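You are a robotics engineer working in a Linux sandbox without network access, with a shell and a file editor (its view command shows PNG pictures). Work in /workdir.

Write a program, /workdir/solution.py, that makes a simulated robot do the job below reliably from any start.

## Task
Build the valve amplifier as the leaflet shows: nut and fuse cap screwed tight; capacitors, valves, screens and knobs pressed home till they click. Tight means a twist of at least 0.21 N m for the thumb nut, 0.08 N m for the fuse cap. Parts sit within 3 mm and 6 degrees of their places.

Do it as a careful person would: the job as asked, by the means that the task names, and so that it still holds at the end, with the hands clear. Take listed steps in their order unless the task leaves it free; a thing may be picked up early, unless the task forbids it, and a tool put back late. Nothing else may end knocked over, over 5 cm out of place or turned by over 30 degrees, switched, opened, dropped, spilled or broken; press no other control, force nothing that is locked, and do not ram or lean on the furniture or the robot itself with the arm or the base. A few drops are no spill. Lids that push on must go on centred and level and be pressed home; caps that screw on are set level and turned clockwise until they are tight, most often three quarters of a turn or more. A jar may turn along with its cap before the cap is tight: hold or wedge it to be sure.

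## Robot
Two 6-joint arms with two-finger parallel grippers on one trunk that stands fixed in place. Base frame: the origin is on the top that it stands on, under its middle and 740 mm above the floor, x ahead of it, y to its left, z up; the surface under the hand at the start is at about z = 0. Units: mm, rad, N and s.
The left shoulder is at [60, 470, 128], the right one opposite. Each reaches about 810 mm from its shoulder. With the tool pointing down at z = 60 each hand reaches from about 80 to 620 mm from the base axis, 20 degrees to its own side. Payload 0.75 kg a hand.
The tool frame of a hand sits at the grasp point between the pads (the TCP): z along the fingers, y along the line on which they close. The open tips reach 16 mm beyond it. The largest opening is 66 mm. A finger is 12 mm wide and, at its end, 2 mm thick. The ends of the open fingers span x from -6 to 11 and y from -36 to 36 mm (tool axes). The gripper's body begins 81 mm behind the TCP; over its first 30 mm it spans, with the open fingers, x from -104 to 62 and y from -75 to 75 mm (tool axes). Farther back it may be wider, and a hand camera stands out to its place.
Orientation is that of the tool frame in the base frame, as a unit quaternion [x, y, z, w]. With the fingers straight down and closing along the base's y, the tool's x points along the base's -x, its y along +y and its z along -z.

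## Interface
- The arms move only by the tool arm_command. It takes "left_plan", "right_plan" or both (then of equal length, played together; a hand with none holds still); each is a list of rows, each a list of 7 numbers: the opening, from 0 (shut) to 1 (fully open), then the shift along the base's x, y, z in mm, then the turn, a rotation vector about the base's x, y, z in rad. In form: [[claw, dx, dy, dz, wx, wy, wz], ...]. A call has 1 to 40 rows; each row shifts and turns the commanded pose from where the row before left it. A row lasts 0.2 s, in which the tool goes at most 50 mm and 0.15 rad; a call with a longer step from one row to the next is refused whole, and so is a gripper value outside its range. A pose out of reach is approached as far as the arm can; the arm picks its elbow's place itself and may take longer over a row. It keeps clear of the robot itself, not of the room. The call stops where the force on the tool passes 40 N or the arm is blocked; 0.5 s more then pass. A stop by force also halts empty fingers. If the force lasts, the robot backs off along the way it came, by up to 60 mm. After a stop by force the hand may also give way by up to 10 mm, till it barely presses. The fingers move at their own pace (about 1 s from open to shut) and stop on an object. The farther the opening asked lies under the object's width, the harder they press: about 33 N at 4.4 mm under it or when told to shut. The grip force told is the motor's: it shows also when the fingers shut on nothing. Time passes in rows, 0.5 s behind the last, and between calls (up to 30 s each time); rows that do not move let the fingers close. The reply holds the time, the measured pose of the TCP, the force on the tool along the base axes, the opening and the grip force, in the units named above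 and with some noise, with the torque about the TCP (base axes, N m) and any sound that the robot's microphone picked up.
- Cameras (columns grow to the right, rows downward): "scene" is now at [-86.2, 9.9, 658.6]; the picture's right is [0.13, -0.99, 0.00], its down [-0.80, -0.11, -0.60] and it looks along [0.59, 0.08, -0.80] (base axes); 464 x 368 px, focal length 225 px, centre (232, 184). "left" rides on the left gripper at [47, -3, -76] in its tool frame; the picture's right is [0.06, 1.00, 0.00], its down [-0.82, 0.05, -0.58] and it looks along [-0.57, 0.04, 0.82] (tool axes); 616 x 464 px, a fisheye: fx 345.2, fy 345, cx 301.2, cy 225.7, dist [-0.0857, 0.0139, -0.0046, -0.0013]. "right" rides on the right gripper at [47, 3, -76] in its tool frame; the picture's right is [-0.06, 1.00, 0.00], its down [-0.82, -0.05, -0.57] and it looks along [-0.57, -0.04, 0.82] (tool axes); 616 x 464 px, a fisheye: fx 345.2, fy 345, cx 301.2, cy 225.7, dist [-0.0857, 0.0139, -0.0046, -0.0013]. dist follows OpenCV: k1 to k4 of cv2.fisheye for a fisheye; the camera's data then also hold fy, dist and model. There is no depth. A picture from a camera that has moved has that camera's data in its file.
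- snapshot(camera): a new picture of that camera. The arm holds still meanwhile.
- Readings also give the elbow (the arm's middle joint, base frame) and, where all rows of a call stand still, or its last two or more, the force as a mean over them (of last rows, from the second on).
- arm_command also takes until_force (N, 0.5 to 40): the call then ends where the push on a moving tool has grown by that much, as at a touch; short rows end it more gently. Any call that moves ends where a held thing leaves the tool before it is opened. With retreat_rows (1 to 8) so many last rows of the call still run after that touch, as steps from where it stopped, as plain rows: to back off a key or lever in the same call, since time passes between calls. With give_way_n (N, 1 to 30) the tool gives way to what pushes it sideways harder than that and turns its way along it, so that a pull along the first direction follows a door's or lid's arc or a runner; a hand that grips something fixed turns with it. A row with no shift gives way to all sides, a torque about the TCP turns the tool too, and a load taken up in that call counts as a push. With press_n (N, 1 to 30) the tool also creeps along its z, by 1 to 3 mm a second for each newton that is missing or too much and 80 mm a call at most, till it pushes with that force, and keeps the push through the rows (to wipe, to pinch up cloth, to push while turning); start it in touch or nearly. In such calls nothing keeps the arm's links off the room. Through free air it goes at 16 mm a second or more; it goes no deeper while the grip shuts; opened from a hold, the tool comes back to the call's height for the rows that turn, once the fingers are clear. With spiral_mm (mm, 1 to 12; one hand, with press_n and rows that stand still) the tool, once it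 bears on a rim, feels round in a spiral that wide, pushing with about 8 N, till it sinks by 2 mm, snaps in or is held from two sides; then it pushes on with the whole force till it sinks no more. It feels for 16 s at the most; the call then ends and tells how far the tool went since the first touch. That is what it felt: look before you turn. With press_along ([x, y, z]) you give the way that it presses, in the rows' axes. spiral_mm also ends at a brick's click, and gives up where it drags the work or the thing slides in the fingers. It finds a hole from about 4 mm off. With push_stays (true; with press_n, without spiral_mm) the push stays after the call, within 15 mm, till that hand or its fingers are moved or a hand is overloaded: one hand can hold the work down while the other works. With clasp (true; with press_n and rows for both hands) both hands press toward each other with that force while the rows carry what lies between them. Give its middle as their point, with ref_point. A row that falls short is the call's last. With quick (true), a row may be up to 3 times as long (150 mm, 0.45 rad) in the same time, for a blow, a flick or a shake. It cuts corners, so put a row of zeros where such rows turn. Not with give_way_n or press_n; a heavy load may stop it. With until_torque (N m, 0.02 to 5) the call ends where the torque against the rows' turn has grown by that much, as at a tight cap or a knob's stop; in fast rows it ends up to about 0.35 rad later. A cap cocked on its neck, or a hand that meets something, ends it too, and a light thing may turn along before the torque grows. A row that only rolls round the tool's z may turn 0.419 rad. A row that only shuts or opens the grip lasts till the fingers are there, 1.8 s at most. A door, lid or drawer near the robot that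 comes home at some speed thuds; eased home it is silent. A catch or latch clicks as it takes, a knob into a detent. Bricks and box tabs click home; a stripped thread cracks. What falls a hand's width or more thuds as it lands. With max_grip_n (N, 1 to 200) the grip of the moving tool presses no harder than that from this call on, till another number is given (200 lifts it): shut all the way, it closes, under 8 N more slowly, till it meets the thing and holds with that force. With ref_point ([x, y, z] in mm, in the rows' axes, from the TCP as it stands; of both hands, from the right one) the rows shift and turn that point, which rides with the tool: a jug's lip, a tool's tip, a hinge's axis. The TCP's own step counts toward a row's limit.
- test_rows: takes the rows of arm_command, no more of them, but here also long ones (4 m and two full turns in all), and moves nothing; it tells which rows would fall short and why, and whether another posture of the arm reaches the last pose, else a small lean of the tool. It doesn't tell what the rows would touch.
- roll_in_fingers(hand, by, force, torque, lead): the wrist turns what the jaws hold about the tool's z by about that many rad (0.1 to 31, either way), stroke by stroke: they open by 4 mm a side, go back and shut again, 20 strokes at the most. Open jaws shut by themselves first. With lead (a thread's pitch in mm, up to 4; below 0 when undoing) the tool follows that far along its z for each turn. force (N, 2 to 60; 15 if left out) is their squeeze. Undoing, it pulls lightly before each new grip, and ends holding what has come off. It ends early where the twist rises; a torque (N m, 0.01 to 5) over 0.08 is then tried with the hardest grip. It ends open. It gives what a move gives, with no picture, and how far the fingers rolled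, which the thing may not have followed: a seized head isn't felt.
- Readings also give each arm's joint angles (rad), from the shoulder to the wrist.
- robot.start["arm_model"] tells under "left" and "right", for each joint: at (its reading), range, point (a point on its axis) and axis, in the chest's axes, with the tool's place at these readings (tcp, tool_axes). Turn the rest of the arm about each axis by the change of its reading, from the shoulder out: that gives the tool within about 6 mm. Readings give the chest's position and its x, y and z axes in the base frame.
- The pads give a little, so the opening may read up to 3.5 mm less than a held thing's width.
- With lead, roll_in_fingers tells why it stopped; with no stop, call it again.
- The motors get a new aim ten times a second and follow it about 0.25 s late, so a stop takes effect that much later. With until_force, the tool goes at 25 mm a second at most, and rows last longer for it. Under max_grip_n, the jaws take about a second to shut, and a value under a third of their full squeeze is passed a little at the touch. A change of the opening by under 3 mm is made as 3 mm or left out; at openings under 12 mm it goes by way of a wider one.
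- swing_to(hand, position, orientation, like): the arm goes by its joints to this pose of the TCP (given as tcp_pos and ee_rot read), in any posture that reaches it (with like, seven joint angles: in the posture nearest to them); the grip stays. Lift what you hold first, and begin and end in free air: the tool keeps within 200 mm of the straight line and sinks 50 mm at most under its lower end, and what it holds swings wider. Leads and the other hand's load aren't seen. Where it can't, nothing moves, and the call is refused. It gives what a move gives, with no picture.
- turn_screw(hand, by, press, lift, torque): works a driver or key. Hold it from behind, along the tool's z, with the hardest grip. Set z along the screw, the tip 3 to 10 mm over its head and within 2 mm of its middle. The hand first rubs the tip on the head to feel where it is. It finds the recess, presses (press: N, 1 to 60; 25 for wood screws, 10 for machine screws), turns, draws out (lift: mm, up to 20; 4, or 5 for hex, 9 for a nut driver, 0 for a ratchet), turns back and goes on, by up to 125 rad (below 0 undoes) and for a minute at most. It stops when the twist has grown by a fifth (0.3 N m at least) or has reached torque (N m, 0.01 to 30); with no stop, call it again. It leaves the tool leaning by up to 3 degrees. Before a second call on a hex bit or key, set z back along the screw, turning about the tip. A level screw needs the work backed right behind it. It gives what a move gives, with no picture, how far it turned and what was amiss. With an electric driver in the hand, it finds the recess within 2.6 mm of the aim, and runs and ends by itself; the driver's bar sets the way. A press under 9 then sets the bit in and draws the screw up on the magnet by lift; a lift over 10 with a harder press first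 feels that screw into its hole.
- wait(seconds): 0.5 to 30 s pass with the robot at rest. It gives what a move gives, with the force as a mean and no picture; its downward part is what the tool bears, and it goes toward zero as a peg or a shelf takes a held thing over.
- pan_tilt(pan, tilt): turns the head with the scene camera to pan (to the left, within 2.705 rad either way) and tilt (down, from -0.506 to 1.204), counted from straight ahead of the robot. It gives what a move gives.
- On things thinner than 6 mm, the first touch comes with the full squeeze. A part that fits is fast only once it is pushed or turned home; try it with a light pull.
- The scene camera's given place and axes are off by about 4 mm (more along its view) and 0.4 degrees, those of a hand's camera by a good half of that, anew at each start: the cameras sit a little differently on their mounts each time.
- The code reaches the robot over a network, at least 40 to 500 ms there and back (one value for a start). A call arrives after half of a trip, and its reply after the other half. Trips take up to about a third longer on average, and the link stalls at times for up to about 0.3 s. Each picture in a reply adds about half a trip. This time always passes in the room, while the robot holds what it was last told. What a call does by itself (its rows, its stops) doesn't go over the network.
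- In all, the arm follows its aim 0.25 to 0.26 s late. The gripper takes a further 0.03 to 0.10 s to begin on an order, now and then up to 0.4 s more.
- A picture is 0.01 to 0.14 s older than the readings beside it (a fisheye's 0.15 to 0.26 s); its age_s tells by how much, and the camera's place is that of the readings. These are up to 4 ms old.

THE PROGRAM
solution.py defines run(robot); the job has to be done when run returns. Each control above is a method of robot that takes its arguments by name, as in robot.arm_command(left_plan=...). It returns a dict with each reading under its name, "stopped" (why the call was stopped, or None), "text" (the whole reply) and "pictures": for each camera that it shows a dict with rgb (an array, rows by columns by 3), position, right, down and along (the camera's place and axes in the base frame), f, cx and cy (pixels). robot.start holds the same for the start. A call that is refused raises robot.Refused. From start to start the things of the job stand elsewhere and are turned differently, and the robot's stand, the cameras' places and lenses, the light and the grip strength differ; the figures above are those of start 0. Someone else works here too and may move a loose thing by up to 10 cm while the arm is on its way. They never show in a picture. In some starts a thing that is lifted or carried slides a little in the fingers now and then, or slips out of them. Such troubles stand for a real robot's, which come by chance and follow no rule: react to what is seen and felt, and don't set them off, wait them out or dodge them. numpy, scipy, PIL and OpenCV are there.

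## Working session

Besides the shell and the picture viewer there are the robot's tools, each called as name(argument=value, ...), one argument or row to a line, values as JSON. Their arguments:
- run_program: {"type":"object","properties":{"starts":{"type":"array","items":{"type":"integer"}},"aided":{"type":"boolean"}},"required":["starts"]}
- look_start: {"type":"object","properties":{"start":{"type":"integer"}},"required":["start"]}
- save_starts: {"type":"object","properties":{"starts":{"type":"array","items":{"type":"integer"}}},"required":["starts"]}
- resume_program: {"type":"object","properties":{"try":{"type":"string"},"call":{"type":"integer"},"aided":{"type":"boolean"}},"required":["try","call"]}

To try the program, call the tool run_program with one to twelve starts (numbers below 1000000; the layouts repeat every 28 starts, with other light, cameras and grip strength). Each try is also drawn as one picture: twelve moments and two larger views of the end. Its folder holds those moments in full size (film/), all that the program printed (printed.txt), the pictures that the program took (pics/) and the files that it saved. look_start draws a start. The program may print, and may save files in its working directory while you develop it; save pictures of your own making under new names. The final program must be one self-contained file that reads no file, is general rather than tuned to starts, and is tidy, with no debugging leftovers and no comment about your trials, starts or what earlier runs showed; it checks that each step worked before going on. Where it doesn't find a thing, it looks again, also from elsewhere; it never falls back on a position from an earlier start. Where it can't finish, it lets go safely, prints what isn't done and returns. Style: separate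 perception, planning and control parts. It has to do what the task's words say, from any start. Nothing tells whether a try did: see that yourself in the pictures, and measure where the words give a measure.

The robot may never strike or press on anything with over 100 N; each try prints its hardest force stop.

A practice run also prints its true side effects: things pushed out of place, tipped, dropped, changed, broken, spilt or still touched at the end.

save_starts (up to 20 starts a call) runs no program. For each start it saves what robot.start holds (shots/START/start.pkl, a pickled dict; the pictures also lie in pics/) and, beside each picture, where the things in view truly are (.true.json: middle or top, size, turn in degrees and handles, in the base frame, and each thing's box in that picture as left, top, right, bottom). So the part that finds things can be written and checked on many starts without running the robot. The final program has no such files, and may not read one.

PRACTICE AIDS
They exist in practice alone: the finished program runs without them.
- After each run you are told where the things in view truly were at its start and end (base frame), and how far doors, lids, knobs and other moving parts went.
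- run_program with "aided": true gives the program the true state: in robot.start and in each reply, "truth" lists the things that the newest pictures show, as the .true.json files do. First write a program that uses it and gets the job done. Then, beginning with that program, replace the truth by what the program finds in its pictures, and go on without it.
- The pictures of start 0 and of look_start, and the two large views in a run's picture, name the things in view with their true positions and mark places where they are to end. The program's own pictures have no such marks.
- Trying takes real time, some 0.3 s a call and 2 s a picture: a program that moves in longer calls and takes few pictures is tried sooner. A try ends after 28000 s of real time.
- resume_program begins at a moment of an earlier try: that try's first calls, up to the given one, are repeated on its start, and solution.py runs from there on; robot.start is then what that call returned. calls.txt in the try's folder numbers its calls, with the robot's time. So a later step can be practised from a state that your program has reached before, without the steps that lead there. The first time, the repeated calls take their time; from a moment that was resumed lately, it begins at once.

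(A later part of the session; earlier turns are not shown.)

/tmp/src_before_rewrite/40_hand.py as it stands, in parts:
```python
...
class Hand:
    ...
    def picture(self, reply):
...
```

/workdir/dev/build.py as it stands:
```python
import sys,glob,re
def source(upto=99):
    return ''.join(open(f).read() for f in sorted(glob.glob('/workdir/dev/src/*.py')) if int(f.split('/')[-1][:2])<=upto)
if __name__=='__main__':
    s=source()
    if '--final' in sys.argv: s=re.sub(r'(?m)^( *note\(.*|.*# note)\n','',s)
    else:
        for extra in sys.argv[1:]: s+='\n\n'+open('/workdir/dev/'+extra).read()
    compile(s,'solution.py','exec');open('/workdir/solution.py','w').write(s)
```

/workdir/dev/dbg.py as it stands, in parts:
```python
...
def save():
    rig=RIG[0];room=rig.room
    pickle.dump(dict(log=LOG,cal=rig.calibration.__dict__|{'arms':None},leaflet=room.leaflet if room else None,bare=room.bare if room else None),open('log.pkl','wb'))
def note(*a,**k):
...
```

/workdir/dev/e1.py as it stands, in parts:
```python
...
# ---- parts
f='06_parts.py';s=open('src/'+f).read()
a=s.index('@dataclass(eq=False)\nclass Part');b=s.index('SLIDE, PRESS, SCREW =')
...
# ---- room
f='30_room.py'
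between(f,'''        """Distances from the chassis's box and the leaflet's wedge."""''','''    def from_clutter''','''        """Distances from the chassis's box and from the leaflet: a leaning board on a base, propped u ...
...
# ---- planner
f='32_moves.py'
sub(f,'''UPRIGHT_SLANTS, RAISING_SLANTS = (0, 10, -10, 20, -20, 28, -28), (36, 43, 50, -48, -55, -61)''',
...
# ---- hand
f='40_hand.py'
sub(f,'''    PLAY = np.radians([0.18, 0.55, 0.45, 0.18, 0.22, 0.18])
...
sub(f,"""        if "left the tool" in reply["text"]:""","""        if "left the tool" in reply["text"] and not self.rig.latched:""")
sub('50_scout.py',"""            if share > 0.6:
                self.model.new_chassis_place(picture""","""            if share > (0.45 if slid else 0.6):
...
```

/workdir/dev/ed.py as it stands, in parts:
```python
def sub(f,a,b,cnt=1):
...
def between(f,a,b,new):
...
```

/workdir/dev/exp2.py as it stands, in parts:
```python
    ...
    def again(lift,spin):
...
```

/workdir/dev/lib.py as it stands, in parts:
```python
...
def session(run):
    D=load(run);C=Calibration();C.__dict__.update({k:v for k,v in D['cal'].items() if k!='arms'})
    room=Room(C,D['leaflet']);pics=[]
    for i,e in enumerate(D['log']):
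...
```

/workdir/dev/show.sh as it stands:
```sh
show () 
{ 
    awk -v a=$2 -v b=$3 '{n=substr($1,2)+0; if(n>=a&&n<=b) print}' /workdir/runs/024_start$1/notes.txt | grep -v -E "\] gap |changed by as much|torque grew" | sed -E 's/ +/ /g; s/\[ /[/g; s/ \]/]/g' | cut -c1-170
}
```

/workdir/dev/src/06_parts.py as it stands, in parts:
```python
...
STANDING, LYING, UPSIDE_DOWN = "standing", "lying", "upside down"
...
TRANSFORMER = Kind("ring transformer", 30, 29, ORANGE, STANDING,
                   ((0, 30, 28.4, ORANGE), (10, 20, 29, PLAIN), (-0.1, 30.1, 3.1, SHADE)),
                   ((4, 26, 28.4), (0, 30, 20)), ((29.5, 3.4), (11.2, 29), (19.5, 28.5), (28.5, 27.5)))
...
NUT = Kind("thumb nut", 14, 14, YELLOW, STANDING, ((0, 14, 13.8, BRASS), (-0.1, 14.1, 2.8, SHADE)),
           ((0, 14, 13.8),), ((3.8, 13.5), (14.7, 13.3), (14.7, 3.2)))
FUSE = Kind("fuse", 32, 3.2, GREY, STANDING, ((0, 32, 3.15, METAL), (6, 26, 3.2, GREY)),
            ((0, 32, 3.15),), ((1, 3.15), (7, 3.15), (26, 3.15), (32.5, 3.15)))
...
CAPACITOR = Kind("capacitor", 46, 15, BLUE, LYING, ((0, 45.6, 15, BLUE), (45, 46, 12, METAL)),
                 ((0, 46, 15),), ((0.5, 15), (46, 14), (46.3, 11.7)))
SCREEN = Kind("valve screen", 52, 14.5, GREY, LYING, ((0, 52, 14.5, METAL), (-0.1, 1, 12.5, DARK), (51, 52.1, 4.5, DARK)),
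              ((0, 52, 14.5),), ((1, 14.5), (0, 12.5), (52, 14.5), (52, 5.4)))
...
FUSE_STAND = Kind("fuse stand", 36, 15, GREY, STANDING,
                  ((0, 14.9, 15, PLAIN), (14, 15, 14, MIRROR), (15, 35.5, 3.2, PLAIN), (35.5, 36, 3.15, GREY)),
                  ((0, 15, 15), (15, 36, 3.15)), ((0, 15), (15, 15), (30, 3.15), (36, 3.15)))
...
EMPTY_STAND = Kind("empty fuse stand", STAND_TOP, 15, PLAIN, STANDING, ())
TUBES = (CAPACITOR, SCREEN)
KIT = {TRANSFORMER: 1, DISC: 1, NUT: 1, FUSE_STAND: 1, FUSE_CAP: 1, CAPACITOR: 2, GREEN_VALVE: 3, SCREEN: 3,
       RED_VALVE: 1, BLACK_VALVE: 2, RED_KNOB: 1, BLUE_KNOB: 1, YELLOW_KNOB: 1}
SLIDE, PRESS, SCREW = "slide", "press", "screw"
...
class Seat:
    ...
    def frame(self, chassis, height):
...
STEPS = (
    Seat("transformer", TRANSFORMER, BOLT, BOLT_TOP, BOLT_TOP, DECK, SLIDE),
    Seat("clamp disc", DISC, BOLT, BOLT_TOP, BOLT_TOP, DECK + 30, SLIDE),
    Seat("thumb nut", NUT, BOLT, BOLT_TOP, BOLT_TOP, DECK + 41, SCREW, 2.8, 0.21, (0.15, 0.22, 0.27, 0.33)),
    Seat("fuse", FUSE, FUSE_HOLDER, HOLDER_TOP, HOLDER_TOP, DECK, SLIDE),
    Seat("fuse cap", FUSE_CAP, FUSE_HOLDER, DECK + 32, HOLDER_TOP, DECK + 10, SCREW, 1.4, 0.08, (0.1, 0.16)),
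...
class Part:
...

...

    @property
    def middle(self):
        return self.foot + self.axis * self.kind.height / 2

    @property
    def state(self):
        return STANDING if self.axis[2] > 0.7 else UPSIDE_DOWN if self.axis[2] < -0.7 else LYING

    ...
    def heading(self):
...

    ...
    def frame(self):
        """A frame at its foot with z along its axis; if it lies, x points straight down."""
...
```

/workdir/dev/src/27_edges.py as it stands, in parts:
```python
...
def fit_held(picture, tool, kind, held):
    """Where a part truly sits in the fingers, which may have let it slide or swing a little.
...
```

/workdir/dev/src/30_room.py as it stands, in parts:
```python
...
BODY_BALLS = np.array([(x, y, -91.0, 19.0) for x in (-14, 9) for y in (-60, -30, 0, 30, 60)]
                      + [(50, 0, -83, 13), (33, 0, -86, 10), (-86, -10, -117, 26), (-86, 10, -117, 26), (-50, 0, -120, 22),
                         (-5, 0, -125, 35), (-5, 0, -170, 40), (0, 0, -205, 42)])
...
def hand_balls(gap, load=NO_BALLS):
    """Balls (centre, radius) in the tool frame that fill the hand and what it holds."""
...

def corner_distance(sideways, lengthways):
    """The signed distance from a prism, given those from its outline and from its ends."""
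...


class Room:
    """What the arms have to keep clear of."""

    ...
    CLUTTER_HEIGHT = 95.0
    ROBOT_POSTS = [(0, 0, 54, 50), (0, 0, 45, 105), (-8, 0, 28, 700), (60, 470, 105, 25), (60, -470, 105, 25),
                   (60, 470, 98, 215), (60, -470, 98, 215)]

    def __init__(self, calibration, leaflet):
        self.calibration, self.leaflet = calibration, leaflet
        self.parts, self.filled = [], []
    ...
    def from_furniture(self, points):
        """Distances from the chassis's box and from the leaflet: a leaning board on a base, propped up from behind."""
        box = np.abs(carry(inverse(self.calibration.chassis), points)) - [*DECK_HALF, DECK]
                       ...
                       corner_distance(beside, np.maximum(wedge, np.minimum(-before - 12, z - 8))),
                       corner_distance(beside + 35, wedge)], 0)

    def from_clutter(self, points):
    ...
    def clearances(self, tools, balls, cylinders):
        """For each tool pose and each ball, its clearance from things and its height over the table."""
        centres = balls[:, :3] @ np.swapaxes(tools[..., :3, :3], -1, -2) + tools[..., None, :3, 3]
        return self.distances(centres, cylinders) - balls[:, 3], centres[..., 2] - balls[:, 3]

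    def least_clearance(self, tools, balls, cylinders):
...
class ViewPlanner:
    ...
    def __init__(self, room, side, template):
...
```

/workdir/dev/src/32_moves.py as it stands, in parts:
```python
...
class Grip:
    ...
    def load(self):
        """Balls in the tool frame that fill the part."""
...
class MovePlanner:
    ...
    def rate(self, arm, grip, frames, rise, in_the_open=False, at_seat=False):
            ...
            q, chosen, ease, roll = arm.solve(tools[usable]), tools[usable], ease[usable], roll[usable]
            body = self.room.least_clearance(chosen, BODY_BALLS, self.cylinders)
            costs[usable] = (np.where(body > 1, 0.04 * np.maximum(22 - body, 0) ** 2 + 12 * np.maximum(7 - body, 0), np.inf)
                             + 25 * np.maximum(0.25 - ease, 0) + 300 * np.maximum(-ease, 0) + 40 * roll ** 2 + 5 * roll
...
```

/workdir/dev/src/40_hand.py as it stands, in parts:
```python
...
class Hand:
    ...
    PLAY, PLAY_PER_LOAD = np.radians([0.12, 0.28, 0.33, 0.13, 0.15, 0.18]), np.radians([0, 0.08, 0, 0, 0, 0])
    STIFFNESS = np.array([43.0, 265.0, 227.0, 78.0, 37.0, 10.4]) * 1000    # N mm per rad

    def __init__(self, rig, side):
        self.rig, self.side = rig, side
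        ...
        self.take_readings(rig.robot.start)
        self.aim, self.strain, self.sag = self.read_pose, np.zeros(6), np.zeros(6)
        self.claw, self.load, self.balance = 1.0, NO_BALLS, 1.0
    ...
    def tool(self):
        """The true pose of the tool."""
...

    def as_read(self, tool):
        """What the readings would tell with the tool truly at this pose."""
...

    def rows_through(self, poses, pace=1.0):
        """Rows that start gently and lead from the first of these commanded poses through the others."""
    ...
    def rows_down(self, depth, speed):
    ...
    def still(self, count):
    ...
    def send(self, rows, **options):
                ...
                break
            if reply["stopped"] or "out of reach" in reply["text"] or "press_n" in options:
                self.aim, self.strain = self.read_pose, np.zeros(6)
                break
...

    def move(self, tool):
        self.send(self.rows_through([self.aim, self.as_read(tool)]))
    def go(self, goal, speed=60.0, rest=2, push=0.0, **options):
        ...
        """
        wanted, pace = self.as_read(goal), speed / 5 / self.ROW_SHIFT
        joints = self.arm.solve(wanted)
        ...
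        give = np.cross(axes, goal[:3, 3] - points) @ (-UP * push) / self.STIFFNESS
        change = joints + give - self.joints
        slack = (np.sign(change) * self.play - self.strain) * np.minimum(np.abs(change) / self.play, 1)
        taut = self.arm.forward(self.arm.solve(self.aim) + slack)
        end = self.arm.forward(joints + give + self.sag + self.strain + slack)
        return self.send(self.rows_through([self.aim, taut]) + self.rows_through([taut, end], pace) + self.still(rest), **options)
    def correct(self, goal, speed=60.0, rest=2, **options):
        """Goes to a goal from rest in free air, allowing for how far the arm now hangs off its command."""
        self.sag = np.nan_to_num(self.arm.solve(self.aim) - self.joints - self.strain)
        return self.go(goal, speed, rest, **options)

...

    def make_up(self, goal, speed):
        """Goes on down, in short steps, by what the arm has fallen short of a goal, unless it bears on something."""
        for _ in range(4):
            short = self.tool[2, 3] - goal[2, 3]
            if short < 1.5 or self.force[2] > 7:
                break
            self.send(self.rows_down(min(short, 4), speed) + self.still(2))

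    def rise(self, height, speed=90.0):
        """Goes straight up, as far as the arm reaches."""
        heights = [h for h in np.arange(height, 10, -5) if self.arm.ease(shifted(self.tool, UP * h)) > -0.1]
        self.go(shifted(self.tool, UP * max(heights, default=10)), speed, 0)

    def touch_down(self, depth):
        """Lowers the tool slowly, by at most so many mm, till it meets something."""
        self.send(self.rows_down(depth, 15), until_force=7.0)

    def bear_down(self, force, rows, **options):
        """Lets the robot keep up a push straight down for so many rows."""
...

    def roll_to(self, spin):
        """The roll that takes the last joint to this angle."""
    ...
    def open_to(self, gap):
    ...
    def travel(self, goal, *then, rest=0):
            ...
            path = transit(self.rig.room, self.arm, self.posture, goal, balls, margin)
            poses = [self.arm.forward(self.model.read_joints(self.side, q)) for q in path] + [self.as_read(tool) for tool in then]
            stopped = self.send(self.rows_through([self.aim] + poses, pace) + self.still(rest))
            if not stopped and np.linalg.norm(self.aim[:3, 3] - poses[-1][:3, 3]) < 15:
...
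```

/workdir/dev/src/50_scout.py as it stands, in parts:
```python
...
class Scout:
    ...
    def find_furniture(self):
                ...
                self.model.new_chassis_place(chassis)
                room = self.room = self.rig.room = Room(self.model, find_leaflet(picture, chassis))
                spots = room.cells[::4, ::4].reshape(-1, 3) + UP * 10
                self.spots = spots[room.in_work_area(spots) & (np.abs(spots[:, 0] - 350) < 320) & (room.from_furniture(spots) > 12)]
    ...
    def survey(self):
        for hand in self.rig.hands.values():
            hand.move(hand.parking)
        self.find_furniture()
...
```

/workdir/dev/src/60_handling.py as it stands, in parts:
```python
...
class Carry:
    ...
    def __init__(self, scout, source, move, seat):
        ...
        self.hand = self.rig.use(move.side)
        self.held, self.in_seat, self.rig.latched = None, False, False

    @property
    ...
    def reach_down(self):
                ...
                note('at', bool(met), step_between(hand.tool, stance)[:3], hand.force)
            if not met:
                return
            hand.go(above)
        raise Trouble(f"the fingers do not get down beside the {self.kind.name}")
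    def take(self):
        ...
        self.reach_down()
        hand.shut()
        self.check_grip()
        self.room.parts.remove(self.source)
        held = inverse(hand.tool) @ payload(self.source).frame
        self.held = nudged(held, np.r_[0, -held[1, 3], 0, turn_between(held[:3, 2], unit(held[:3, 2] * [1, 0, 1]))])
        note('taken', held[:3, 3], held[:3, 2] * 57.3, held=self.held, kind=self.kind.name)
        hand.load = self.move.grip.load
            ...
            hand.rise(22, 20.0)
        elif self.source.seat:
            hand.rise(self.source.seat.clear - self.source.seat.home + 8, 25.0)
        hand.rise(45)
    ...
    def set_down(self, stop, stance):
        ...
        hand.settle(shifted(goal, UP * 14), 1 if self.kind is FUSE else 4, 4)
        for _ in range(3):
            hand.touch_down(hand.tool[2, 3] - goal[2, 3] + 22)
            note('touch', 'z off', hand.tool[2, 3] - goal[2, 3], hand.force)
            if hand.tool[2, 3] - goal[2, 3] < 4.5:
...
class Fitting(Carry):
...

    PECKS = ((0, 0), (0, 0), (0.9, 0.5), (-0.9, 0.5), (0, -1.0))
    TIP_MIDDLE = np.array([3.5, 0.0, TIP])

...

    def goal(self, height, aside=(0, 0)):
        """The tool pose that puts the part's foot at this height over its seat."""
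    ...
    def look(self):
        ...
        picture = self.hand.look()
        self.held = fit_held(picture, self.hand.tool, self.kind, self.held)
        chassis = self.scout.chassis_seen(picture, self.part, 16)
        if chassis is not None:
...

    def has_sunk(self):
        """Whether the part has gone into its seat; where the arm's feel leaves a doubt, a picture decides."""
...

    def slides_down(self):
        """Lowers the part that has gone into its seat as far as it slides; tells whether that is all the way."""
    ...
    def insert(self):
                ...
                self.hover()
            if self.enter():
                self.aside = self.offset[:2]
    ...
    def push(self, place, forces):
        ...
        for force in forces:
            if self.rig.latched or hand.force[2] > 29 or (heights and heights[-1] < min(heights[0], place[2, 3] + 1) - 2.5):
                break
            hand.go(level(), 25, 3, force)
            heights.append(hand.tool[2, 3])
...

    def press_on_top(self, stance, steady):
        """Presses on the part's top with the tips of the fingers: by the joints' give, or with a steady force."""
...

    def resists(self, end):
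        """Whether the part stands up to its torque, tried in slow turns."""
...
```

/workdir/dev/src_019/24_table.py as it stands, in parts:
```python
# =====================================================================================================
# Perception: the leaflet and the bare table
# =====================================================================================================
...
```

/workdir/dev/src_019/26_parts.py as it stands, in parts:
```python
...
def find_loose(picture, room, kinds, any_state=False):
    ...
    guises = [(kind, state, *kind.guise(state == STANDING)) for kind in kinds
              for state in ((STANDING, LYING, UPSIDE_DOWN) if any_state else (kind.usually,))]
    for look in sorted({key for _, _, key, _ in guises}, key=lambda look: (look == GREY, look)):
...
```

```bash
cd /workdir/dev; cp -r src src_024; sed -n 15,114p src/20_pictures.py | grep -n -A3 "def blueness\|def sees"; cat >> src/24_table.py <<'E'


def find_wall(picture, leaflet):
    """How far ahead the wall is at which the table ends behind the leaflet."""
    ahead, aside = np.arange(170, 310, 3.0), np.arange(-560, 560, 6.0)
    points = leaflet[:3, 3] + np.stack(np.meshgrid(ahead, aside[np.abs(aside) > LEAFLET_SIZE[0] / 2], [0], indexing="ij"), -1)[:, :, 0]
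    tint = sample(blueness(picture), picture.project(points))
    return points[2:-2][np.clip(tint[4:] - tint[:-4], -0.1, 0.3).sum(1).argmax(), 0, 0]
E
cat > t89.py <<'E'
from lib import *
import glob
R={}
for f in sorted(glob.glob('/workdir/shots/*/start.pkl')):
    s=int(f.split('/')[-2]);S=pickle.load(open(f,'rb'));d=S['pictures']['scene']
    table=np.stack(np.meshgrid(np.arange(100,420,8.0),np.arange(-420,420,8.0),[0]),-1).reshape(-1,3)
    P=Picture(d,None,white_balance(Picture(d),table))
    ch=find_chassis(P)
    if ch is None: continue
    L=find_leaflet(P,ch);R.setdefault(s%28,[]).append('%d(%d)'%(find_wall(P,L),L[0,3]))
for k in sorted(R): print(k,*R[k])
E
OMP_NUM_THREADS=1 python3 t89.py
```

```text
62:    def sees(self, points, blocked=None):
63-        return sample(self.blocked if blocked is None else blocked, self.project(points), 1) == 0
64-
65-    def block_fingers(self, tool, gap):
--
97:def blueness(picture):
98-    return np.log(picture.smooth[..., 2] / picture.smooth[..., 0])
99-
100-
0 751(524) 771(532) 736(506)
1 746(528) 738(523) 741(526)
2 704(471) 679(452) 698(471)
3 706(494) 689(483) 704(492)
4 748(542) 747(538) 747(538) 745(536)
5 750(526) 737(525) 752(528) 748(527)
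6 713(525) 749(525) 755(525) 755(528) 764(534)
7 758(486) 745(476) 756(487)
8 755(531) 747(523) 749(513)
9 743(540) 743(543) 737(549)
10 758(519) 757(515) 741(505)
11 740(516) 763(536) 761(525)
12 737(522) 746(531) 732(520)
13 738(523) 743(534) 736(527)
14 714(517) 743(522) 745(521)
15 748(524) 750(529) 729(517)
16 753(526) 757(530) 737(510)
17 753(529) 837(661) 745(524)
18 760(500) 764(504) 736(482)
19 746(540) 758(522) 744(535)
20 756(538) 745(521) 756(535)
21 697(482) 811(581) 699(484)
22 712(497) 698(474) 697(473)
23 744(520) 748(521) 746(519)
24 694(482) 698(486) 712(497)
25 746(528) 743(528) 753(535)
26 692(477) 711(496) 701(489)
27 736(515) 743(525) 741(529)
```

```bash
cd /workdir/dev; python3 - <<'E'
from lib import *
import glob
L=load('024_start330')['log']
for n,side in ((577,'left'),(825,'right'),(826,'right'),(829,'right'),(836,'right'),(838,'right')):
    T=L[n-1]['tool'][side];c=carry(T,BODY_BALLS[:,:3])[:,0]+BODY_BALLS[:,3];print(n,c.max(),BODY_BALLS[c.argmax()],L[n-1]['o'][side+'_moment'])
R={}
for d in sorted(glob.glob('/workdir/runs/0[12]*')):
    run=d.split('/')[-1]
    try: D=load(run)
    except Exception: continue
    if D.get('leaflet') is None: continue
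    s=int(run.split('start')[1]);xs=[(carry(e['tool'][side],BODY_BALLS[:,:3])[:,0]+BODY_BALLS[:,3]).max() for e in D['log'] if 'tool' in e for side in SIDES]
    R.setdefault(s%28,[]).append('%d,%d(%d)'%(*D['leaflet'][:2,3],max(xs)))
for k in sorted(R): print(k,*R[k])
E
```

```text
577 700.1844377117219 [ -86.  -10. -117.   26.] [0.12, 0.12, -0.03]
825 682.7939886175868 [ -86.   10. -117.   26.] [1.25, -1.89, 0.2]
826 673.1463086121721 [ -86.   10. -117.   26.] [1.14, -1.43, 0.48]
829 674.9628374481078 [ -86.   10. -117.   26.] [1.36, -2.63, 0.69]
836 670.5479474741319 [ -86.   10. -117.   26.] [-0.1, -0.13, -0.01]
838 671.0382314779148 [ -86.   10. -117.   26.] [-0.07, 0.13, 0.06]
0 524,85(594) 524,85(621) 535,76(560) 535,76(486) 535,76(486)
1 531,89(702)
2 467,-2(609)
3 492,8(684)
4 538,42(651)
5 530,57(666) 532,59(683)
7 474,52(572)
8 519,29(642)
9 542,83(608) 536,75(609)
10 510,50(732) 508,53(755)
11 524,48(667) 524,48(430) 524,48(431)
12 531,116(607)
13 534,70(701)
14 525,82(716)
15 518,81(644)
16 528,54(692)
17 542,23(658)
18 490,16(687)
19 535,192(657)
20 522,7(750)
21 489,-21(597)
22 464,-26(701)
23 521,33(659) 525,32(660)
24 462,100(688)
25 535,304(688)
26 500,-48(687)
27 535,130(613)
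```

```bash
cd /workdir/dev; sed -i "s/room=Room(C,D\['leaflet'\])/room=Room(C,D['leaflet'],D.get('wall',2000))/" lib.py; python3 - <<'E'
from ed import *
sub('30_room.py','def __init__(self, calibration, leaflet):\n        self.calibration, self.leaflet = calibration, leaflet','def __init__(self, calibration, leaflet, wall):\n        self.calibration, self.leaflet, self.wall = calibration, leaflet, wall')
E
cat > t88.py <<'E'
from t68 import *
np.set_printoptions(precision=1,suppress=True,linewidth=170)
D,C,room,pics=state('024_start330',825);L=D['log']
for n in (825,826,829,836,838):
    e=L[n-1];T=e['tool']['right'];B=hand_balls(44);P=carry(T,B[:,:3]);c=room.from_furniture(P)-B[:,3];c2=room.from_clutter(P)-B[:,3]
    print(n,'furn',[(round(c[i]),B[i].tolist(),carry(inverse(room.leaflet),P[i])) for i in np.argsort(c)[:2]],'clutter',c2.min())
print([p.index for p in pics if 815<p.index<840])
sheet([L[i-1]['data']['rgb'] if 'rgb' in L[i-1]['data'] else [p for p in pics if p.index==i][0].rgb for i in (824,831)])
E
python3 t88.py; sed -n 1,30p tools.py | cut -c1-200
```

```text
825 furn [(-5, [9.0, 60.0, -91.0, 19.0], array([ 123.2, -213.2,  163.2])), (4, [15.0, 40.0, -60.0, 15.0], array([ 101. , -227.3,  136.6]))] clutter 29.022420739741058
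826 furn [(-8, [9.0, 60.0, -91.0, 19.0], array([ 117. , -211.4,  156.3])), (1, [15.0, 40.0, -60.0, 15.0], array([  93.8, -226. ,  131. ]))] clutter 36.12375294990565
829 furn [(-6, [9.0, 60.0, -91.0, 19.0], array([ 116.7, -212.5,  153.5])), (3, [15.0, 40.0, -60.0, 15.0], array([  94. , -227.4,  127.9]))] clutter 32.99883074160793
836 furn [(-1, [9.0, 60.0, -91.0, 19.0], array([ 117.2, -219.1,  149.1])), (10, [15.0, 40.0, -60.0, 15.0], array([  95. , -233.4,  122.6]))] clutter 39.47155075447499
838 furn [(14, [9.0, 60.0, -91.0, 19.0], array([ 116.7, -218.3,  115. ])), (19, [15.0, 40.0, -60.0, 15.0], array([  94.7, -232.3,   88.2]))] clutter 34.0
[821, 824, 831, 835]
import numpy as np, pickle, cv2
from scipy.spatial.transform import Rotation as Rot
import glob
class Lazy(dict):
    def __missing__(self,k):
        if k=='rgb': return cv2.imread(self['file'])[...,::-1].copy()
        raise KeyError(k)
def load(run):
    D=pickle.load(open(f'/workdir/runs/{run}/log.pkl','rb'))
    fs=sorted(glob.glob(f'/workdir/runs/{run}/pics/*.png'),key=lambda f:int(f.split('/')[-1].split('_')[0]))[3:]
    for e,f in zip([e for e in D['log'] if e['kind']=='snapshot' and 'data' in e],fs):
        if 'rgb' not in e['data']: e['data']=Lazy(e['data'],file=f)
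    return D
def snaps(D,h=None):
    return [(e['h'],e['o']['pictures'][e['h']],e['last']) for e in D['log'] if e['kind']=='snap' and (e['h']==h if h else e['h']!='scene')]
def campose(p):
    R=np.array([p['right'],p['down'],p['along']]).T
    u,_,vt=np.linalg.svd(R); return u@vt,np.array(p['position'])
def proj(p,X,R=None,t=None):
    if R is None: R,t=campose(p)
    Y=(X-t)@R
    if 'dist' not in p: return np.stack([p['f']*Y[...,0]/Y[...,2]+p['cx'],p['f']*Y[...,1]/Y[...,2]+p['cy']],-1)
    r=np.hypot(Y[...,0],Y[...,1])+1e-9; th=np.arctan2(r,Y[...,2]); k=p['dist']; t2=th*th
    d=th*(1+t2*(k[0]+t2*(k[1]+t2*(k[2]+t2*k[3]))))/r
    return np.stack([p['f']*Y[...,0]*d+p['cx'],p['fy']*Y[...,1]*d+p['cy']],-1)
def sheet(ims,cols,name,scale=1,labels=None):
    ims=[cv2.resize(i,None,fx=scale,fy=scale,interpolation=cv2.INTER_CUBIC if scale>1 else cv2.INTER_AREA) if scale!=1 else i for i in ims]
    h=max(i.shape[0] for i in ims);w=max(i.shape[1] for i in ims);rows=-(-len(ims)//cols)
    W=np.zeros((rows*h,cols*w,3),np.uint8)
    for k,i in enumerate(ims):Traceback (most recent call last):
  File "/workdir/dev/t88.py", line 8, in <module>
    sheet([L[i-1]['data']['rgb'] if 'rgb' in L[i-1]['data'] else [p for p in pics if p.index==i][0].rgb for i in (824,831)])
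    ~~~~~^^^^^^^^^^^^^^^^^^^^^^^^^^^^^^^^^^^^^^^^^^^^^^^^^^^^^^^^^^^^^^^^^^^^^^^^^^^^^^^^^^^^^^^^^^^^^^^^^^^^^^^^^^^^^^^^^^^
TypeError: sheet() missing 2 required positional arguments: 'cols' and 'name'
```

```bash
cd /workdir/dev; python3 - <<'E'
from ed import *
# ---- room: wall, post, raised clearance
sub('30_room.py','"""Distances from the chassis\'s box and from the leaflet: a leaning board on a base, propped up from behind."""','"""Distances from the chassis\'s box, the wall and the leaflet: a leaning board on a base, propped up from behind."""')
sub('30_room.py','corner_distance(beside + 35, wedge)], 0)','corner_distance(beside + 35, wedge), self.wall - points[..., 0]], 0)')
sub('30_room.py','[(0, 0, 54, 50),','[(0, 0, 59, 52),')
sub('30_room.py','''        centres = balls[:, :3] @ np.swapaxes(tools[..., :3, :3], -1, -2) + tools[..., None, :3, 3]
''','''        centres = ball_centres(tools, balls)
''')
sub('30_room.py','''def corner_distance(''','''def ball_centres(tools, balls):
    return balls[:, :3] @ np.swapaxes(tools[..., :3, :3], -1, -2) + tools[..., None, :3, 3]


def corner_distance(''')
sub('32_moves.py','''            body = self.room.least_clearance(chosen, BODY_BALLS, self.cylinders)
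''','''            raised = ball_centres(chosen, BODY_BALLS) + UP * rise * np.array([0.5, 1.0])[:, None, None, None]
            body = np.minimum(self.room.least_clearance(chosen, BODY_BALLS, self.cylinders),
                              (self.room.from_furniture(raised) - BODY_BALLS[:, 3]).min((0, 2)))
''')
sub('50_scout.py','''                room = self.room = self.rig.room = Room(self.model, find_leaflet(picture, chassis))
''','''                leaflet = find_leaflet(picture, chassis)
                room = self.room = self.rig.room = Room(self.model, leaflet, find_wall(picture, leaflet) - 8)
''')
sub('50_scout.py','hand.move(hand.parking)','hand.correct(hand.parking, 200, 0)')
sub('24_table.py','# Perception: the leaflet and the bare table','# Perception: the leaflet and the wall')
# ---- symmetric parts
sub('06_parts.py','TUBES = (CAPACITOR, SCREEN)\n','TUBES, EITHER_WAY_UP = (CAPACITOR, SCREEN), (TRANSFORMER, NUT, FUSE)\n')
sub('26_parts.py','''              for state in ((STANDING, LYING, UPSIDE_DOWN) if any_state else (kind.usually,))]''','''              for state in ((STANDING, LYING) + (UPSIDE_DOWN,) * (kind not in EITHER_WAY_UP) if any_state else (kind.usually,))]''')
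# ---- hand
sub('40_hand.py','self.aim, self.strain, self.sag = self.read_pose, np.zeros(6), np.zeros(6)','self.aim, self.strain = self.read_pose, np.zeros(6)')
between('40_hand.py','    def as_read(self, tool):','    def rows_through(','''    def against_weight(self, joints):
        """The joint command under which the arm's weight lets it hang at these readings."""
        return joints - 850 * self.arm.weight_torques(*self.arm.chain(joints)) / self.STIFFNESS

    def command(self, tool):
        """The commanded pose that truly brings the tool to this pose, friction aside."""
        joints = self.arm.solve(tool)
        if np.isnan(joints).any():
            return tool @ inverse(self.tool) @ self.aim
        return self.arm.forward(self.against_weight(self.model.read_joints(self.side, joints)))

    def find_aim(self):
        """Works out where the command stands from how the arm hangs at rest, unless it bears on something."""
        if self.force[2] < self.BEARING:
            self.aim = self.arm.forward(self.against_weight(self.joints) + self.strain)

''')
sub('40_hand.py','''    # N mm per rad
''','''    # N mm per rad
    BEARING = 7.0    # N; more than friction feigns
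''')
sub('40_hand.py',' or "press_n" in options:',':')
between('40_hand.py','    def move(self, tool):','    def go(','')
sub('40_hand.py','wanted, pace = self.as_read(goal),','wanted, pace = self.command(goal),')
sub('40_hand.py','change = joints + give - self.joints','change = joints + give - self.against_weight(self.joints)')
sub('40_hand.py','joints + give + self.sag + self.strain + slack','joints + give + self.strain + slack')
sub('40_hand.py','''        self.sag = np.nan_to_num(self.arm.solve(self.aim) - self.joints - self.strain)
''','''        self.find_aim()
''')
between('40_hand.py','    def make_up(self','    def rise(','''    def make_up(self, goal, speed):
        """Goes on down, in short steps, by what the arm has fallen short of a goal; tells whether it bears on something."""
        for _ in range(4):
            short = self.tool[2, 3] - goal[2, 3]
            if short < 1.5 or self.force[2] > self.BEARING:
                break
            self.send(self.rows_down(min(short, 4), speed) + self.still(2))
            if self.tool[2, 3] - goal[2, 3] > short - 0.5 and self.force[2] > self.BEARING - 2:
                return True
        return self.force[2] > self.BEARING

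''')
between('40_hand.py','    def bear_down(','    def roll_to(','')
sub('40_hand.py','until_force=7.0)','until_force=self.BEARING)')
sub('40_hand.py','''            poses = [self.arm.forward(self.model.read_joints(self.side, q)) for q in path] + [self.as_read(tool) for tool in then]
''','''            self.find_aim()
            poses = [self.command(tool) for tool in (*map(self.arm.forward, path), *then)]
''')
E
grep -n "as_read\|\.sag\|bear_down\|\.move(" src/*.py mock.py | cut -c1-140; cat ed.py; sed -n 1,200p mock.py | wc -l
```

```text
src/60_handling.py:181:        hand.bear_down(9, 5, spiral_mm=4)
src/60_handling.py:251:            hand.bear_down(24, 12)
mock.py:38:    for hand in self.rig.hands.values(): hand.move(hand.parking)
def sub(f,a,b,cnt=1):
    s=open('/workdir/dev/src/'+f).read();assert a in s,(f,a);open('/workdir/dev/src/'+f,'w').write(s.replace(a,b,cnt))
def between(f,a,b,new):
    s=open('/workdir/dev/src/'+f).read();i=s.index(a);j=s.index(b,i) if b else len(s);open('/workdir/dev/src/'+f,'w').write(s[:i]+new+s[j:])
53
```

```bash
cd /workdir/runs; python3 - <<'E'
import glob,re
import numpy as np
last=[];cnt={}
for f in sorted(glob.glob('024*/notes.txt')):
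    seq=[]
    for l in list(open(f))+['x']:
        if '] touch z off' in l: seq.append((int(l[1:].split()[0]),float(l.split()[5])))
        elif 'changed by as much' in l: continue
        elif seq:
            last.append(seq[-1][1]);cnt[len(seq)]=cnt.get(len(seq),0)+1
            if len(seq)>1 or seq[-1][1]<-4: print(f[9:12],seq)
            seq=[]
print(cnt,np.percentile(last,[0,5,25,50,75,95,100]))
E
```

```text
321 [(254, 10.59), (255, 0.1)]
323 [(495, -6.01)]
323 [(688, -6.29)]
327 [(519, 5.44), (520, 5.47), (521, 5.47)]
335 [(318, 5.08), (319, 5.18), (320, 5.19)]
341 [(386, 11.97), (387, -0.01)]
345 [(266, 4.54), (267, 4.67), (268, 4.62)]
346 [(113, -4.75)]
346 [(306, 5.18), (307, 5.12), (308, 5.07)]
346 [(350, 10.59), (351, 10.6), (352, 10.64)]
346 [(434, 7.1), (435, 6.97), (436, 6.88)]
346 [(687, 9.86), (688, 9.86), (689, 9.85)]
346 [(735, 5.9), (736, 5.91), (737, 5.8)]
{1: 162, 2: 2, 3: 8} [-6.29   -2.818  -0.6325  0.575   1.3875  3.8405 10.64  ]
```

```bash
cd /workdir/dev; . ./show.sh; for a in "346 297 312" "346 340 357" "346 425 440" "346 678 694" "327 510 526"; do show $a | grep -E "plan|taken|touch|look" | cut -c1-150 | uniq -f3 -w12; echo; done; python3 t85.py 346:309-312 346:353-357 346:690-694 | cut -c1-120; cat t81.py | head -30
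```

```text
[297 615s] look capacitor lying fit 0.82 view 1.00 way 1.44 3.00 moved [3. -4.7 0.] turn 1.35
[297 615s] plan right 43 19.79 16.00 [191.3 -128.2 15.] [-1. 0. 0.] -> (([100., -100., 23.]), 'standing')
[302 626s] taken [-16.6 -0.7 30.] [39.3 0. -41.7]
[306 634s] touch z off 5.18 [-1.3 -2.6 1.5]
[307 636s] touch z off 5.12 [-1.1 -3.8 1.4]
[308 637s] touch z off 5.07 [1.5 0.4 3.]

[341 701s] look capacitor lying fit 0.93 view 1.00 way 1.31 3.00 moved [5. 1.7 0.] turn 1.01
[341 701s] plan right -55 20.05 16.00 [312. -232.7 15.] [0.4 0.9 0.] -> (([100., -100., 23.]), 'standing')
[346 712s] taken [26.2 0.7 25.] [-46.9 0.1 -32.9]
[350 721s] touch z off 10.59 [1.6 3. 2.1]
[351 723s] touch z off 10.60 [1.1 2.1 1.4]
[352 724s] touch z off 10.64 [1.9 4. 1.2]
[357 738s] look capacitor standing fit 0.71 view 1.00 way 1.00 0.00 moved [3.4 3.1 0.] turn 0.00
[357 738s] plan left 0 0.72 16.00 [101.9 -94.1 23.] [0. 0. 1.] -> None

[430 874s] taken [-14.6 -2.9 34.8] [38.9 0.4 -42.1]
[434 884s] touch z off 7.10 [2.5 1.1 1.6]
[435 885s] touch z off 6.97 [2.1 0.2 0.1]
[436 886s] touch z off 6.88 [0.7 0.1 0.7]
[440 893s] look green valve standing fit 0.77 view 1.00 way 1.00 0.00 moved [5.2 -0.2 0.] turn 0.00
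[440 893s] plan right -10 2.93 16.00 [429.7 -216.9 23.] [0. 0. 1.] -> None

[678 1348s] look valve screen lying fit 0.91 view 1.00 way 1.00 3.00 moved [-4.5 5.1 0.] turn 0.39
[678 1348s] plan right -61 20.30 16.00 [333.8 -215.1 14.5] [0.7 0.7 0.] -> (([100., -60., 26.]), 'standing')
[683 1360s] taken [29.8 3.8 25.3] [-50.2 0.6 -27.6]
[687 1370s] touch z off 9.86 [1.1 2.7 0.2]
[689 1372s] touch z off 9.85 [1.1 2.7 -0.4]
[694 1385s] look valve screen standing fit 0.78 view 1.00 way 1.00 0.00 moved [2.9 -0.2 0.] turn 0.00
[694 1385s] plan left 0 0.08 16.00 [101.6 -59.8 26.] [0. 0. 1.] -> None

[510 1019s] look valve screen lying fit 0.90 view 1.00 way 1.45 3.00 moved [2. 0.9 0.] turn 0.88
[510 1019s] plan left -61 19.74 16.00 [233. 35.7 14.5] [0.8 0.6 0.] -> (([140., 20., 26.]), 'standing')
[515 1031s] taken [30.2 0.4 24.2] [-50. -0.2 -28.]
[519 1043s] touch z off 5.44 [-1.1 -0.6 -0.7]
[520 1044s] touch z off 5.47 [-0.3 -0.3 -1.2]
[525 1054s] look valve screen standing fit 0.81 view 1.00 way 1.00 0.00 moved [3.3 -0.9 0.] turn 0.00
[525 1054s] plan left 0 0.04 16.00 [143.1 19. 26.] [0. 0. 1.] -> None

346
346
357 look C true mid [101.0, -95.0, 23.0] off [-238.  -223.4  -49. ] tilt 0 in tool [-41.9  -4.   87.7] tool [  87.  -105
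346
694 look s true mid [100.0, -61.0, 26.0] off [-216.8 -122.3  -49. ] tilt 0 in tool [-23.7   2.6  71.6] tool [ 86.9 -43.9
from t76 import *
import dataclasses,lib
CC=[x for x in cases() if x['first']]
np.set_printoptions(precision=1,suppress=True,linewidth=220)
for x in CC: e=x['e'];x['P']=Picture(e['data'],e['place'],e['balance']) if x['kind'].upright or x['kind'] is FUSE else None
def ev(kind,K,sx,sz,slide=0):
    E=[]
    for x in CC:
        if x['kind'] is not kind: continue
        T=x['T'];m=np.diag([sx,0.2,sz,0,0.008,0])[[0,1,2,4]]@np.kron(np.eye(2),T[:3,:3].T)
        F,s=fit_edges(x['P'],K,shifted(T@x['before'],UP*slide),m,carry(T,PAD));E.append(T[:3,:3].T@(Part.at(kind,F).middle-x['true']))
    E=np.array(E);return 'x %.1f+-%.1f max %.1f z %.1f+-%.1f max %.1f'%(E[:,0].mean(),E[:,0].std(),abs(E[:,0]).max(),E[:,2].mean(),E[:,2].std(),abs(E[:,2]).max())
def variants(kind):
    H,R,b=kind.height,kind.radius,kind.walls[0][2]
    yield 'now',kind
    yield 'base',dataclasses.replace(kind,rims=((-0.5,0.97*b),(2,b),(5,b),(14 if R>10 else 13,b),(14+0.7*R,R)),upright=(),walls=kind.walls[:2]+((14+0.7*R,H-R,0.88*R),))
    yield 'base+dome',dataclasses.replace(kind,rims=((-0.5,0.97*b),(2,b),(5,b),(14 if R>10 else 13,b),(14+0.7*R,R)),walls=kind.walls[:2]+((14+0.7*R,H-R,0.88*R),))
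for kind in (GREEN_VALVE,RED_VALVE,BLACK_VALVE):
    for name,K in variants(kind):
        for sx,sz in ((0.7,1.2),(0.5,0.3)): print(kind.name,name,sx,sz,ev(kind,K,sx,sz),flush=True)
for name,K in (('now',FUSE),('nofoot',dataclasses.replace(FUSE,rims=FUSE.rims[1:]))):
    for sx,sz in ((0.7,1.2),(0.5,0.6)): print('fuse',name,sx,sz,ev(FUSE,K,sx,sz),flush=True)
```

```bash
cd /workdir/dev; python3 - <<'E'
from ed import *
F='60_handling.py'
sub(F,'''        self.held, self.in_seat, self.rig.latched = None, False, False
''','''        self.grasp = self.held = None
        self.in_seat = self.rig.latched = False
''')
sub(F,'''            if not met:
                return
''','''            if not met and step_between(hand.tool, stance)[2] > -8:
                return
''')
sub(F,'''        hand.shut()
        self.check_grip()
        self.room.parts.remove(self.source)
''','''        hand.shut()
        if self.gripped or self.source.seat:
            self.room.parts.remove(self.source)
        self.check_grip()
''')
sub(F,'''        self.held = nudged(held, np.r_[0, -held[1, 3], 0, turn_between(held[:3, 2], unit(held[:3, 2] * [1, 0, 1]))])
''','''        self.grasp = self.held = nudged(held, np.r_[0, -held[1, 3], 0, turn_between(held[:3, 2], unit(held[:3, 2] * [1, 0, 1]))])
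''')
sub(F,'''                if self.source.seat:
                    self.set_down(*Move''','''                if self.source.seat or self.source.kind is FUSE_STAND:
                    self.set_down(*Move''')
sub(F,'''    PECKS = ((0, 0), (0, 0), (0.9, 0.5), (-0.9, 0.5), (0, -1.0))
''','''    PECK_ROUNDS = [[np.zeros(2)] * 2 + [radius * heading(math.radians(first + 120 * k))[:2] for k in range(3)]
                   for radius, first in ((1.0, 30), (1.0, 90), (1.8, 0))]
''')
sub(F,'''    def goal(self, height''','''    @property
    def depth(self):
        """How far the part's foot is below the entry of its seat."""
        return self.seat.entry - self.offset[2]

    def goal(self, height''')
sub(F,'''        self.held = fit_held(picture, self.hand.tool, self.kind, self.held)
''','''        self.held = fit_held(picture, self.hand.tool, self.kind, self.held if self.kind is FUSE else self.grasp)
''')
between(F,'    def has_sunk(self):','    def slides_down(self):','''    def peck(self, aside, depth):
        """Lowers the part lightly onto its seat, at most to this depth; tells whether it has come to bear on something."""
        hand, entry = self.hand, self.seat.entry
        hand.settle(self.goal(entry + 4.5, aside), 0.7, 2)
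        hand.correct(self.goal(entry - 4.5, aside), 12)
        note('first', self.offset - UP * entry, hand.force)
        bears = hand.make_up(self.goal(entry - depth), 12)
        note('peck', self.offset - UP * entry, 57.3 * (self.part.axis @ self.chassis[:3, :3])[:2], hand.force, hand.gap, bears)
        self.check_grip()
        return bears

    def has_sunk(self, bears):
        """Whether the part has gone into its seat; where the arm's feel leaves a doubt, a picture decides."""
        if self.depth > self.seat.sunk / 2 and (bears or self.depth < 5.5):
            self.look()
            note('seen', self.offset - UP * self.seat.entry)
        return self.depth > self.seat.sunk and np.hypot(*self.offset[:2]) < 4

    def back_off(self, on_rim):
        """Lifts the part and looks again. Where it stood on the rim, that tells how deep it sits in the fingers."""
        if on_rim:
            note('RIM', self.depth)
            self.grasp = self.held = self.held @ pose(None, UP * np.clip(self.depth, -12, 9))
        self.hand.go(self.goal(self.seat.entry + 8), rest=3)
        self.look()

    def enter(self, pecks):
        """Tries to get the part into its seat by light pecks; tells whether it went in.

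        A picture tells little of how deep a valve's glass sits in the fingers, so a valve first feels for the rim.
        """
        hand, seat = self.hand, self.seat
        if seat.clear > seat.entry:
            hand.settle(self.goal(seat.clear + 6), 1.2, 3)
            hand.correct(self.goal(seat.entry + 9), 40, until_force=20)
            note('over', self.offset - UP * seat.entry, hand.force)
            if self.depth < -18:
                return False
        if self.kind.upright:
            self.back_off(self.peck(3 * hand.tool[:3, 1] @ self.chassis[:3, :2], 10.5))
        for aside in pecks:
            bears = self.peck(aside, 7.5)
            if self.has_sunk(bears):
                return True
            self.back_off(bears and self.depth < -1.5)
        return False

''')
sub(F,'''        for _ in range(3):
            self.aside = np.zeros(2)
            if not self.hover():''','''        for pecks in self.PECK_ROUNDS:
            self.aside = np.zeros(2)
            if not self.hover():''')
sub(F,'if self.enter():','if self.enter(pecks):')
sub(F,'''            if self.rig.latched or hand.force[2] > 29 or (heights and heights[-1] < min(heights[0], place[2, 3] + 1) - 2.5):
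                break
''','''            slid = heights and heights[-1] < max(min(heights[0], place[2, 3] + 1) - 2.5, place[2, 3] - 8)
            if self.rig.latched or hand.force[2] > 29 or slid:
                break
''')
between(F,'    def press_on_top(','    def resists(','''    def press_on_top(self, stance):
        """Presses on the part's top with the tips of the fingers."""
        hand, seat = self.hand, self.seat
        top = carry(seat.frame(self.chassis, seat.home + self.kind.height), [*self.aside, 0])
        on_top = pose(stance[:3, :3], top - stance[:3, :3] @ self.TIP_MIDDLE)
        hand.open_to(max(self.kind.radius, 12))
        hand.settle(shifted(on_top, 10 * UP), 1, 3)
        hand.correct(shifted(on_top, -2 * UP), 15)
        note('down', step_between(on_top, hand.tool)[:3], hand.force, hand.gap)
        self.push(on_top, (14, 20, 26, 32))

    def press_home(self):
        """Presses with the part in the fingers as hard as they hold it, then if need be on its top; tells whether it clicked."""
        home = self.goal(self.seat.home)
        with suppress(Trouble):
            self.push(home, (8, 14, 20, 26))
        self.let_go(self.move.leave.opening)
        if not self.rig.latched:
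            note('ON TOP')
            with suppress(Trouble):
                self.press_on_top(home)
            self.hand.rise(30)
        return self.rig.latched

''')
P='06_parts.py'
sub(P,'BOLT_TOP, BOLT_TOP, DECK, SLIDE)','BOLT_TOP, BOLT_TOP, DECK, SLIDE, 5.5)')
sub(P,'DECK + 30, SLIDE)','DECK + 30, SLIDE, 5.5)')
sub(P,'HOLDER_TOP, DECK, SLIDE)','HOLDER_TOP, DECK, SLIDE, 5.5)')
E
sed -i 's/hand.move(hand.parking)/hand.correct(hand.parking,200,0)/' mock.py; sed -i "s/leaflet=room.leaflet if room else None,/leaflet=room.leaflet if room else None,wall=room.wall if room else 2000,/" dbg.py; cat mock.py | cut -c1-220; cd /workdir/runs; grep -h -B12 "heard: snap\|heard: click" 024*/notes.txt | grep -c "ON TOP"; grep -h -A1 "heard: snap\|heard: click" 024*/notes.txt | grep "\] push" | awk '{print $4}' | sort | uniq -c
```

```text
"""Dry run of solution.py on a kinematic mock, to catch Python errors."""
import sys,os,pickle,random
src=open('/workdir/solution.py').read();exec(compile(src,'solution.py','exec'))
sys.path.insert(0,'/workdir/dev');from tools import load
run_name=sys.argv[1];D=load(run_name);os.makedirs('/tmp/mock',exist_ok=True);os.chdir('/tmp/mock');open('notes.txt','w')
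class Robot:
    class Refused(Exception): pass
    def __init__(s):
        s.start=pickle.load(open('/workdir/shots/%d/start.pkl'%(int(run_name.split('start')[1])%28),'rb'));s.t=0;s.arms={h:Kinematics(h) for h in SIDES}
        s.q={h:np.array(s.start[h+'_joint angles'])[[0,1,3,4,5,6]] for h in SIDES};s.aim={h:s.arms[h].forward(s.q[h]) for h in SIDES};s.gap={h:66. for h in SIDES};s.width=20;s.turned=0
    def reply(s,stopped=None,text=''):
        r=dict(t=s.t,stopped=stopped,text=text,pictures=s.start['pictures'])
        for h in SIDES: r.update({h+'_joint angles':np.insert(s.q[h],2,0).round(3),h+'_tcp_pos':s.arms[h].forward(s.q[h])[:3,3],h+'_ft_force':[0,0,0],h+'_moment':[0,0,0],h+'_finger_gap':s.gap[h]})
        return r
    def snapshot(s,camera): s.t+=.4;return s.reply()
    def pan_tilt(s,pan,tilt): return s.reply()
    def wait(s,seconds): return s.reply()
    def arm_command(s,left_plan=None,right_plan=None,**o):
        text='';s.t+=.8
        for h,pl in (('left',left_plan),('right',right_plan)):
            if pl is None: continue
            assert 1<=len(pl)<=40
            for i,r in enumerate(pl):
                r=np.array(r);assert np.isfinite(r).all() and 0<=r[0]<=1 and np.linalg.norm(r[1:4])<=50
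                w=np.linalg.norm(r[4:]);assert w<=.15 or (w<=.419 and not r[1:4].any() and np.linalg.norm(np.cross(unit(r[4:]),s.aim[h][:3,2]))<.01),r
                s.aim[h]=nudged(s.aim[h],r[1:]);s.t+=.2;q=s.arms[h].solve(s.aim[h])
                if np.isnan(q).any() or (q<Kinematics.LOW).any() or (q>Kinematics.HIGH).any(): print('out of reach',h,q);text='out of reach';continue
                s.q[h]=np.clip(s.q[h],q-Hand.PLAY,q+Hand.PLAY);s.gap[h]=r[0]*66 if r[0] else s.width-1
                if o.get('until_force',99)<10 and i==4: return s.reply('force',"on the row's line")
                if 'until_torque' in o:
                    s.turned+=w
                    if s.turned>30: s.aim[h]=s.arms[h].forward(s.q[h]);return s.reply('the torque grew','')
            if text or 'press_n' in o: s.aim[h]=s.arms[h].forward(s.q[h])
        return s.reply(None,text)|({'heard':'snap'} if random.random()<.3 else {})
robot=Robot();KINDS={k.name:k for k in KIT}
def survey(self):
    self.model.__dict__.update({k:v for k,v in D['cal'].items() if k!='arms'});room=self.room=self.rig.room=Room(self.model,D['leaflet'])
    for hand in self.rig.hands.values(): hand.correct(hand.parking,200,0)
    room.parts=[Part(KINDS[n],f,a,fit,1,1) for n,f,a,fit,w in pickle.load(open(f'/workdir/dev/stock_{run_name}.pkl','rb'))]
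    for e in D['log']:
        if 'joints' in e:
            P=Picture(e['data']);P.taken=e['side'],e['joints'],e['gap'];self.rig.place(P);room.bare|=bare_cells(P,room.cells)
    room.update_clutter();spots=room.cells[::4,::4].reshape(-1,3)+UP*10;self.spots=spots[room.in_work_area(spots)]
    for side,hand in self.rig.hands.items(): self.set_up_camera(hand)
Scout.survey=survey
def refit(picture,part,doubt,rays=500):
    if part.state!=UPSIDE_DOWN: robot.width=HOLDS[payload(part).kind][0];robot.turned=0
    return Part(part.kind,part.foot,part.axis,.8 if part.state!=UPSIDE_DOWN else 0,1,1)
def track_chassis(picture,camera,*a): return camera,np.eye(6)*100,1.0
def fit_edges(picture,kind,frame,*a): return frame,1.0
def seen_close(picture,part): return refit(picture,part,8)
if os.path.exists('/workdir/dev/mock_more.py'): exec(open('/workdir/dev/mock_more.py').read())
run(robot);print('t',robot.t)
0
     52 14
     77 20
     17 26
      1 8
```

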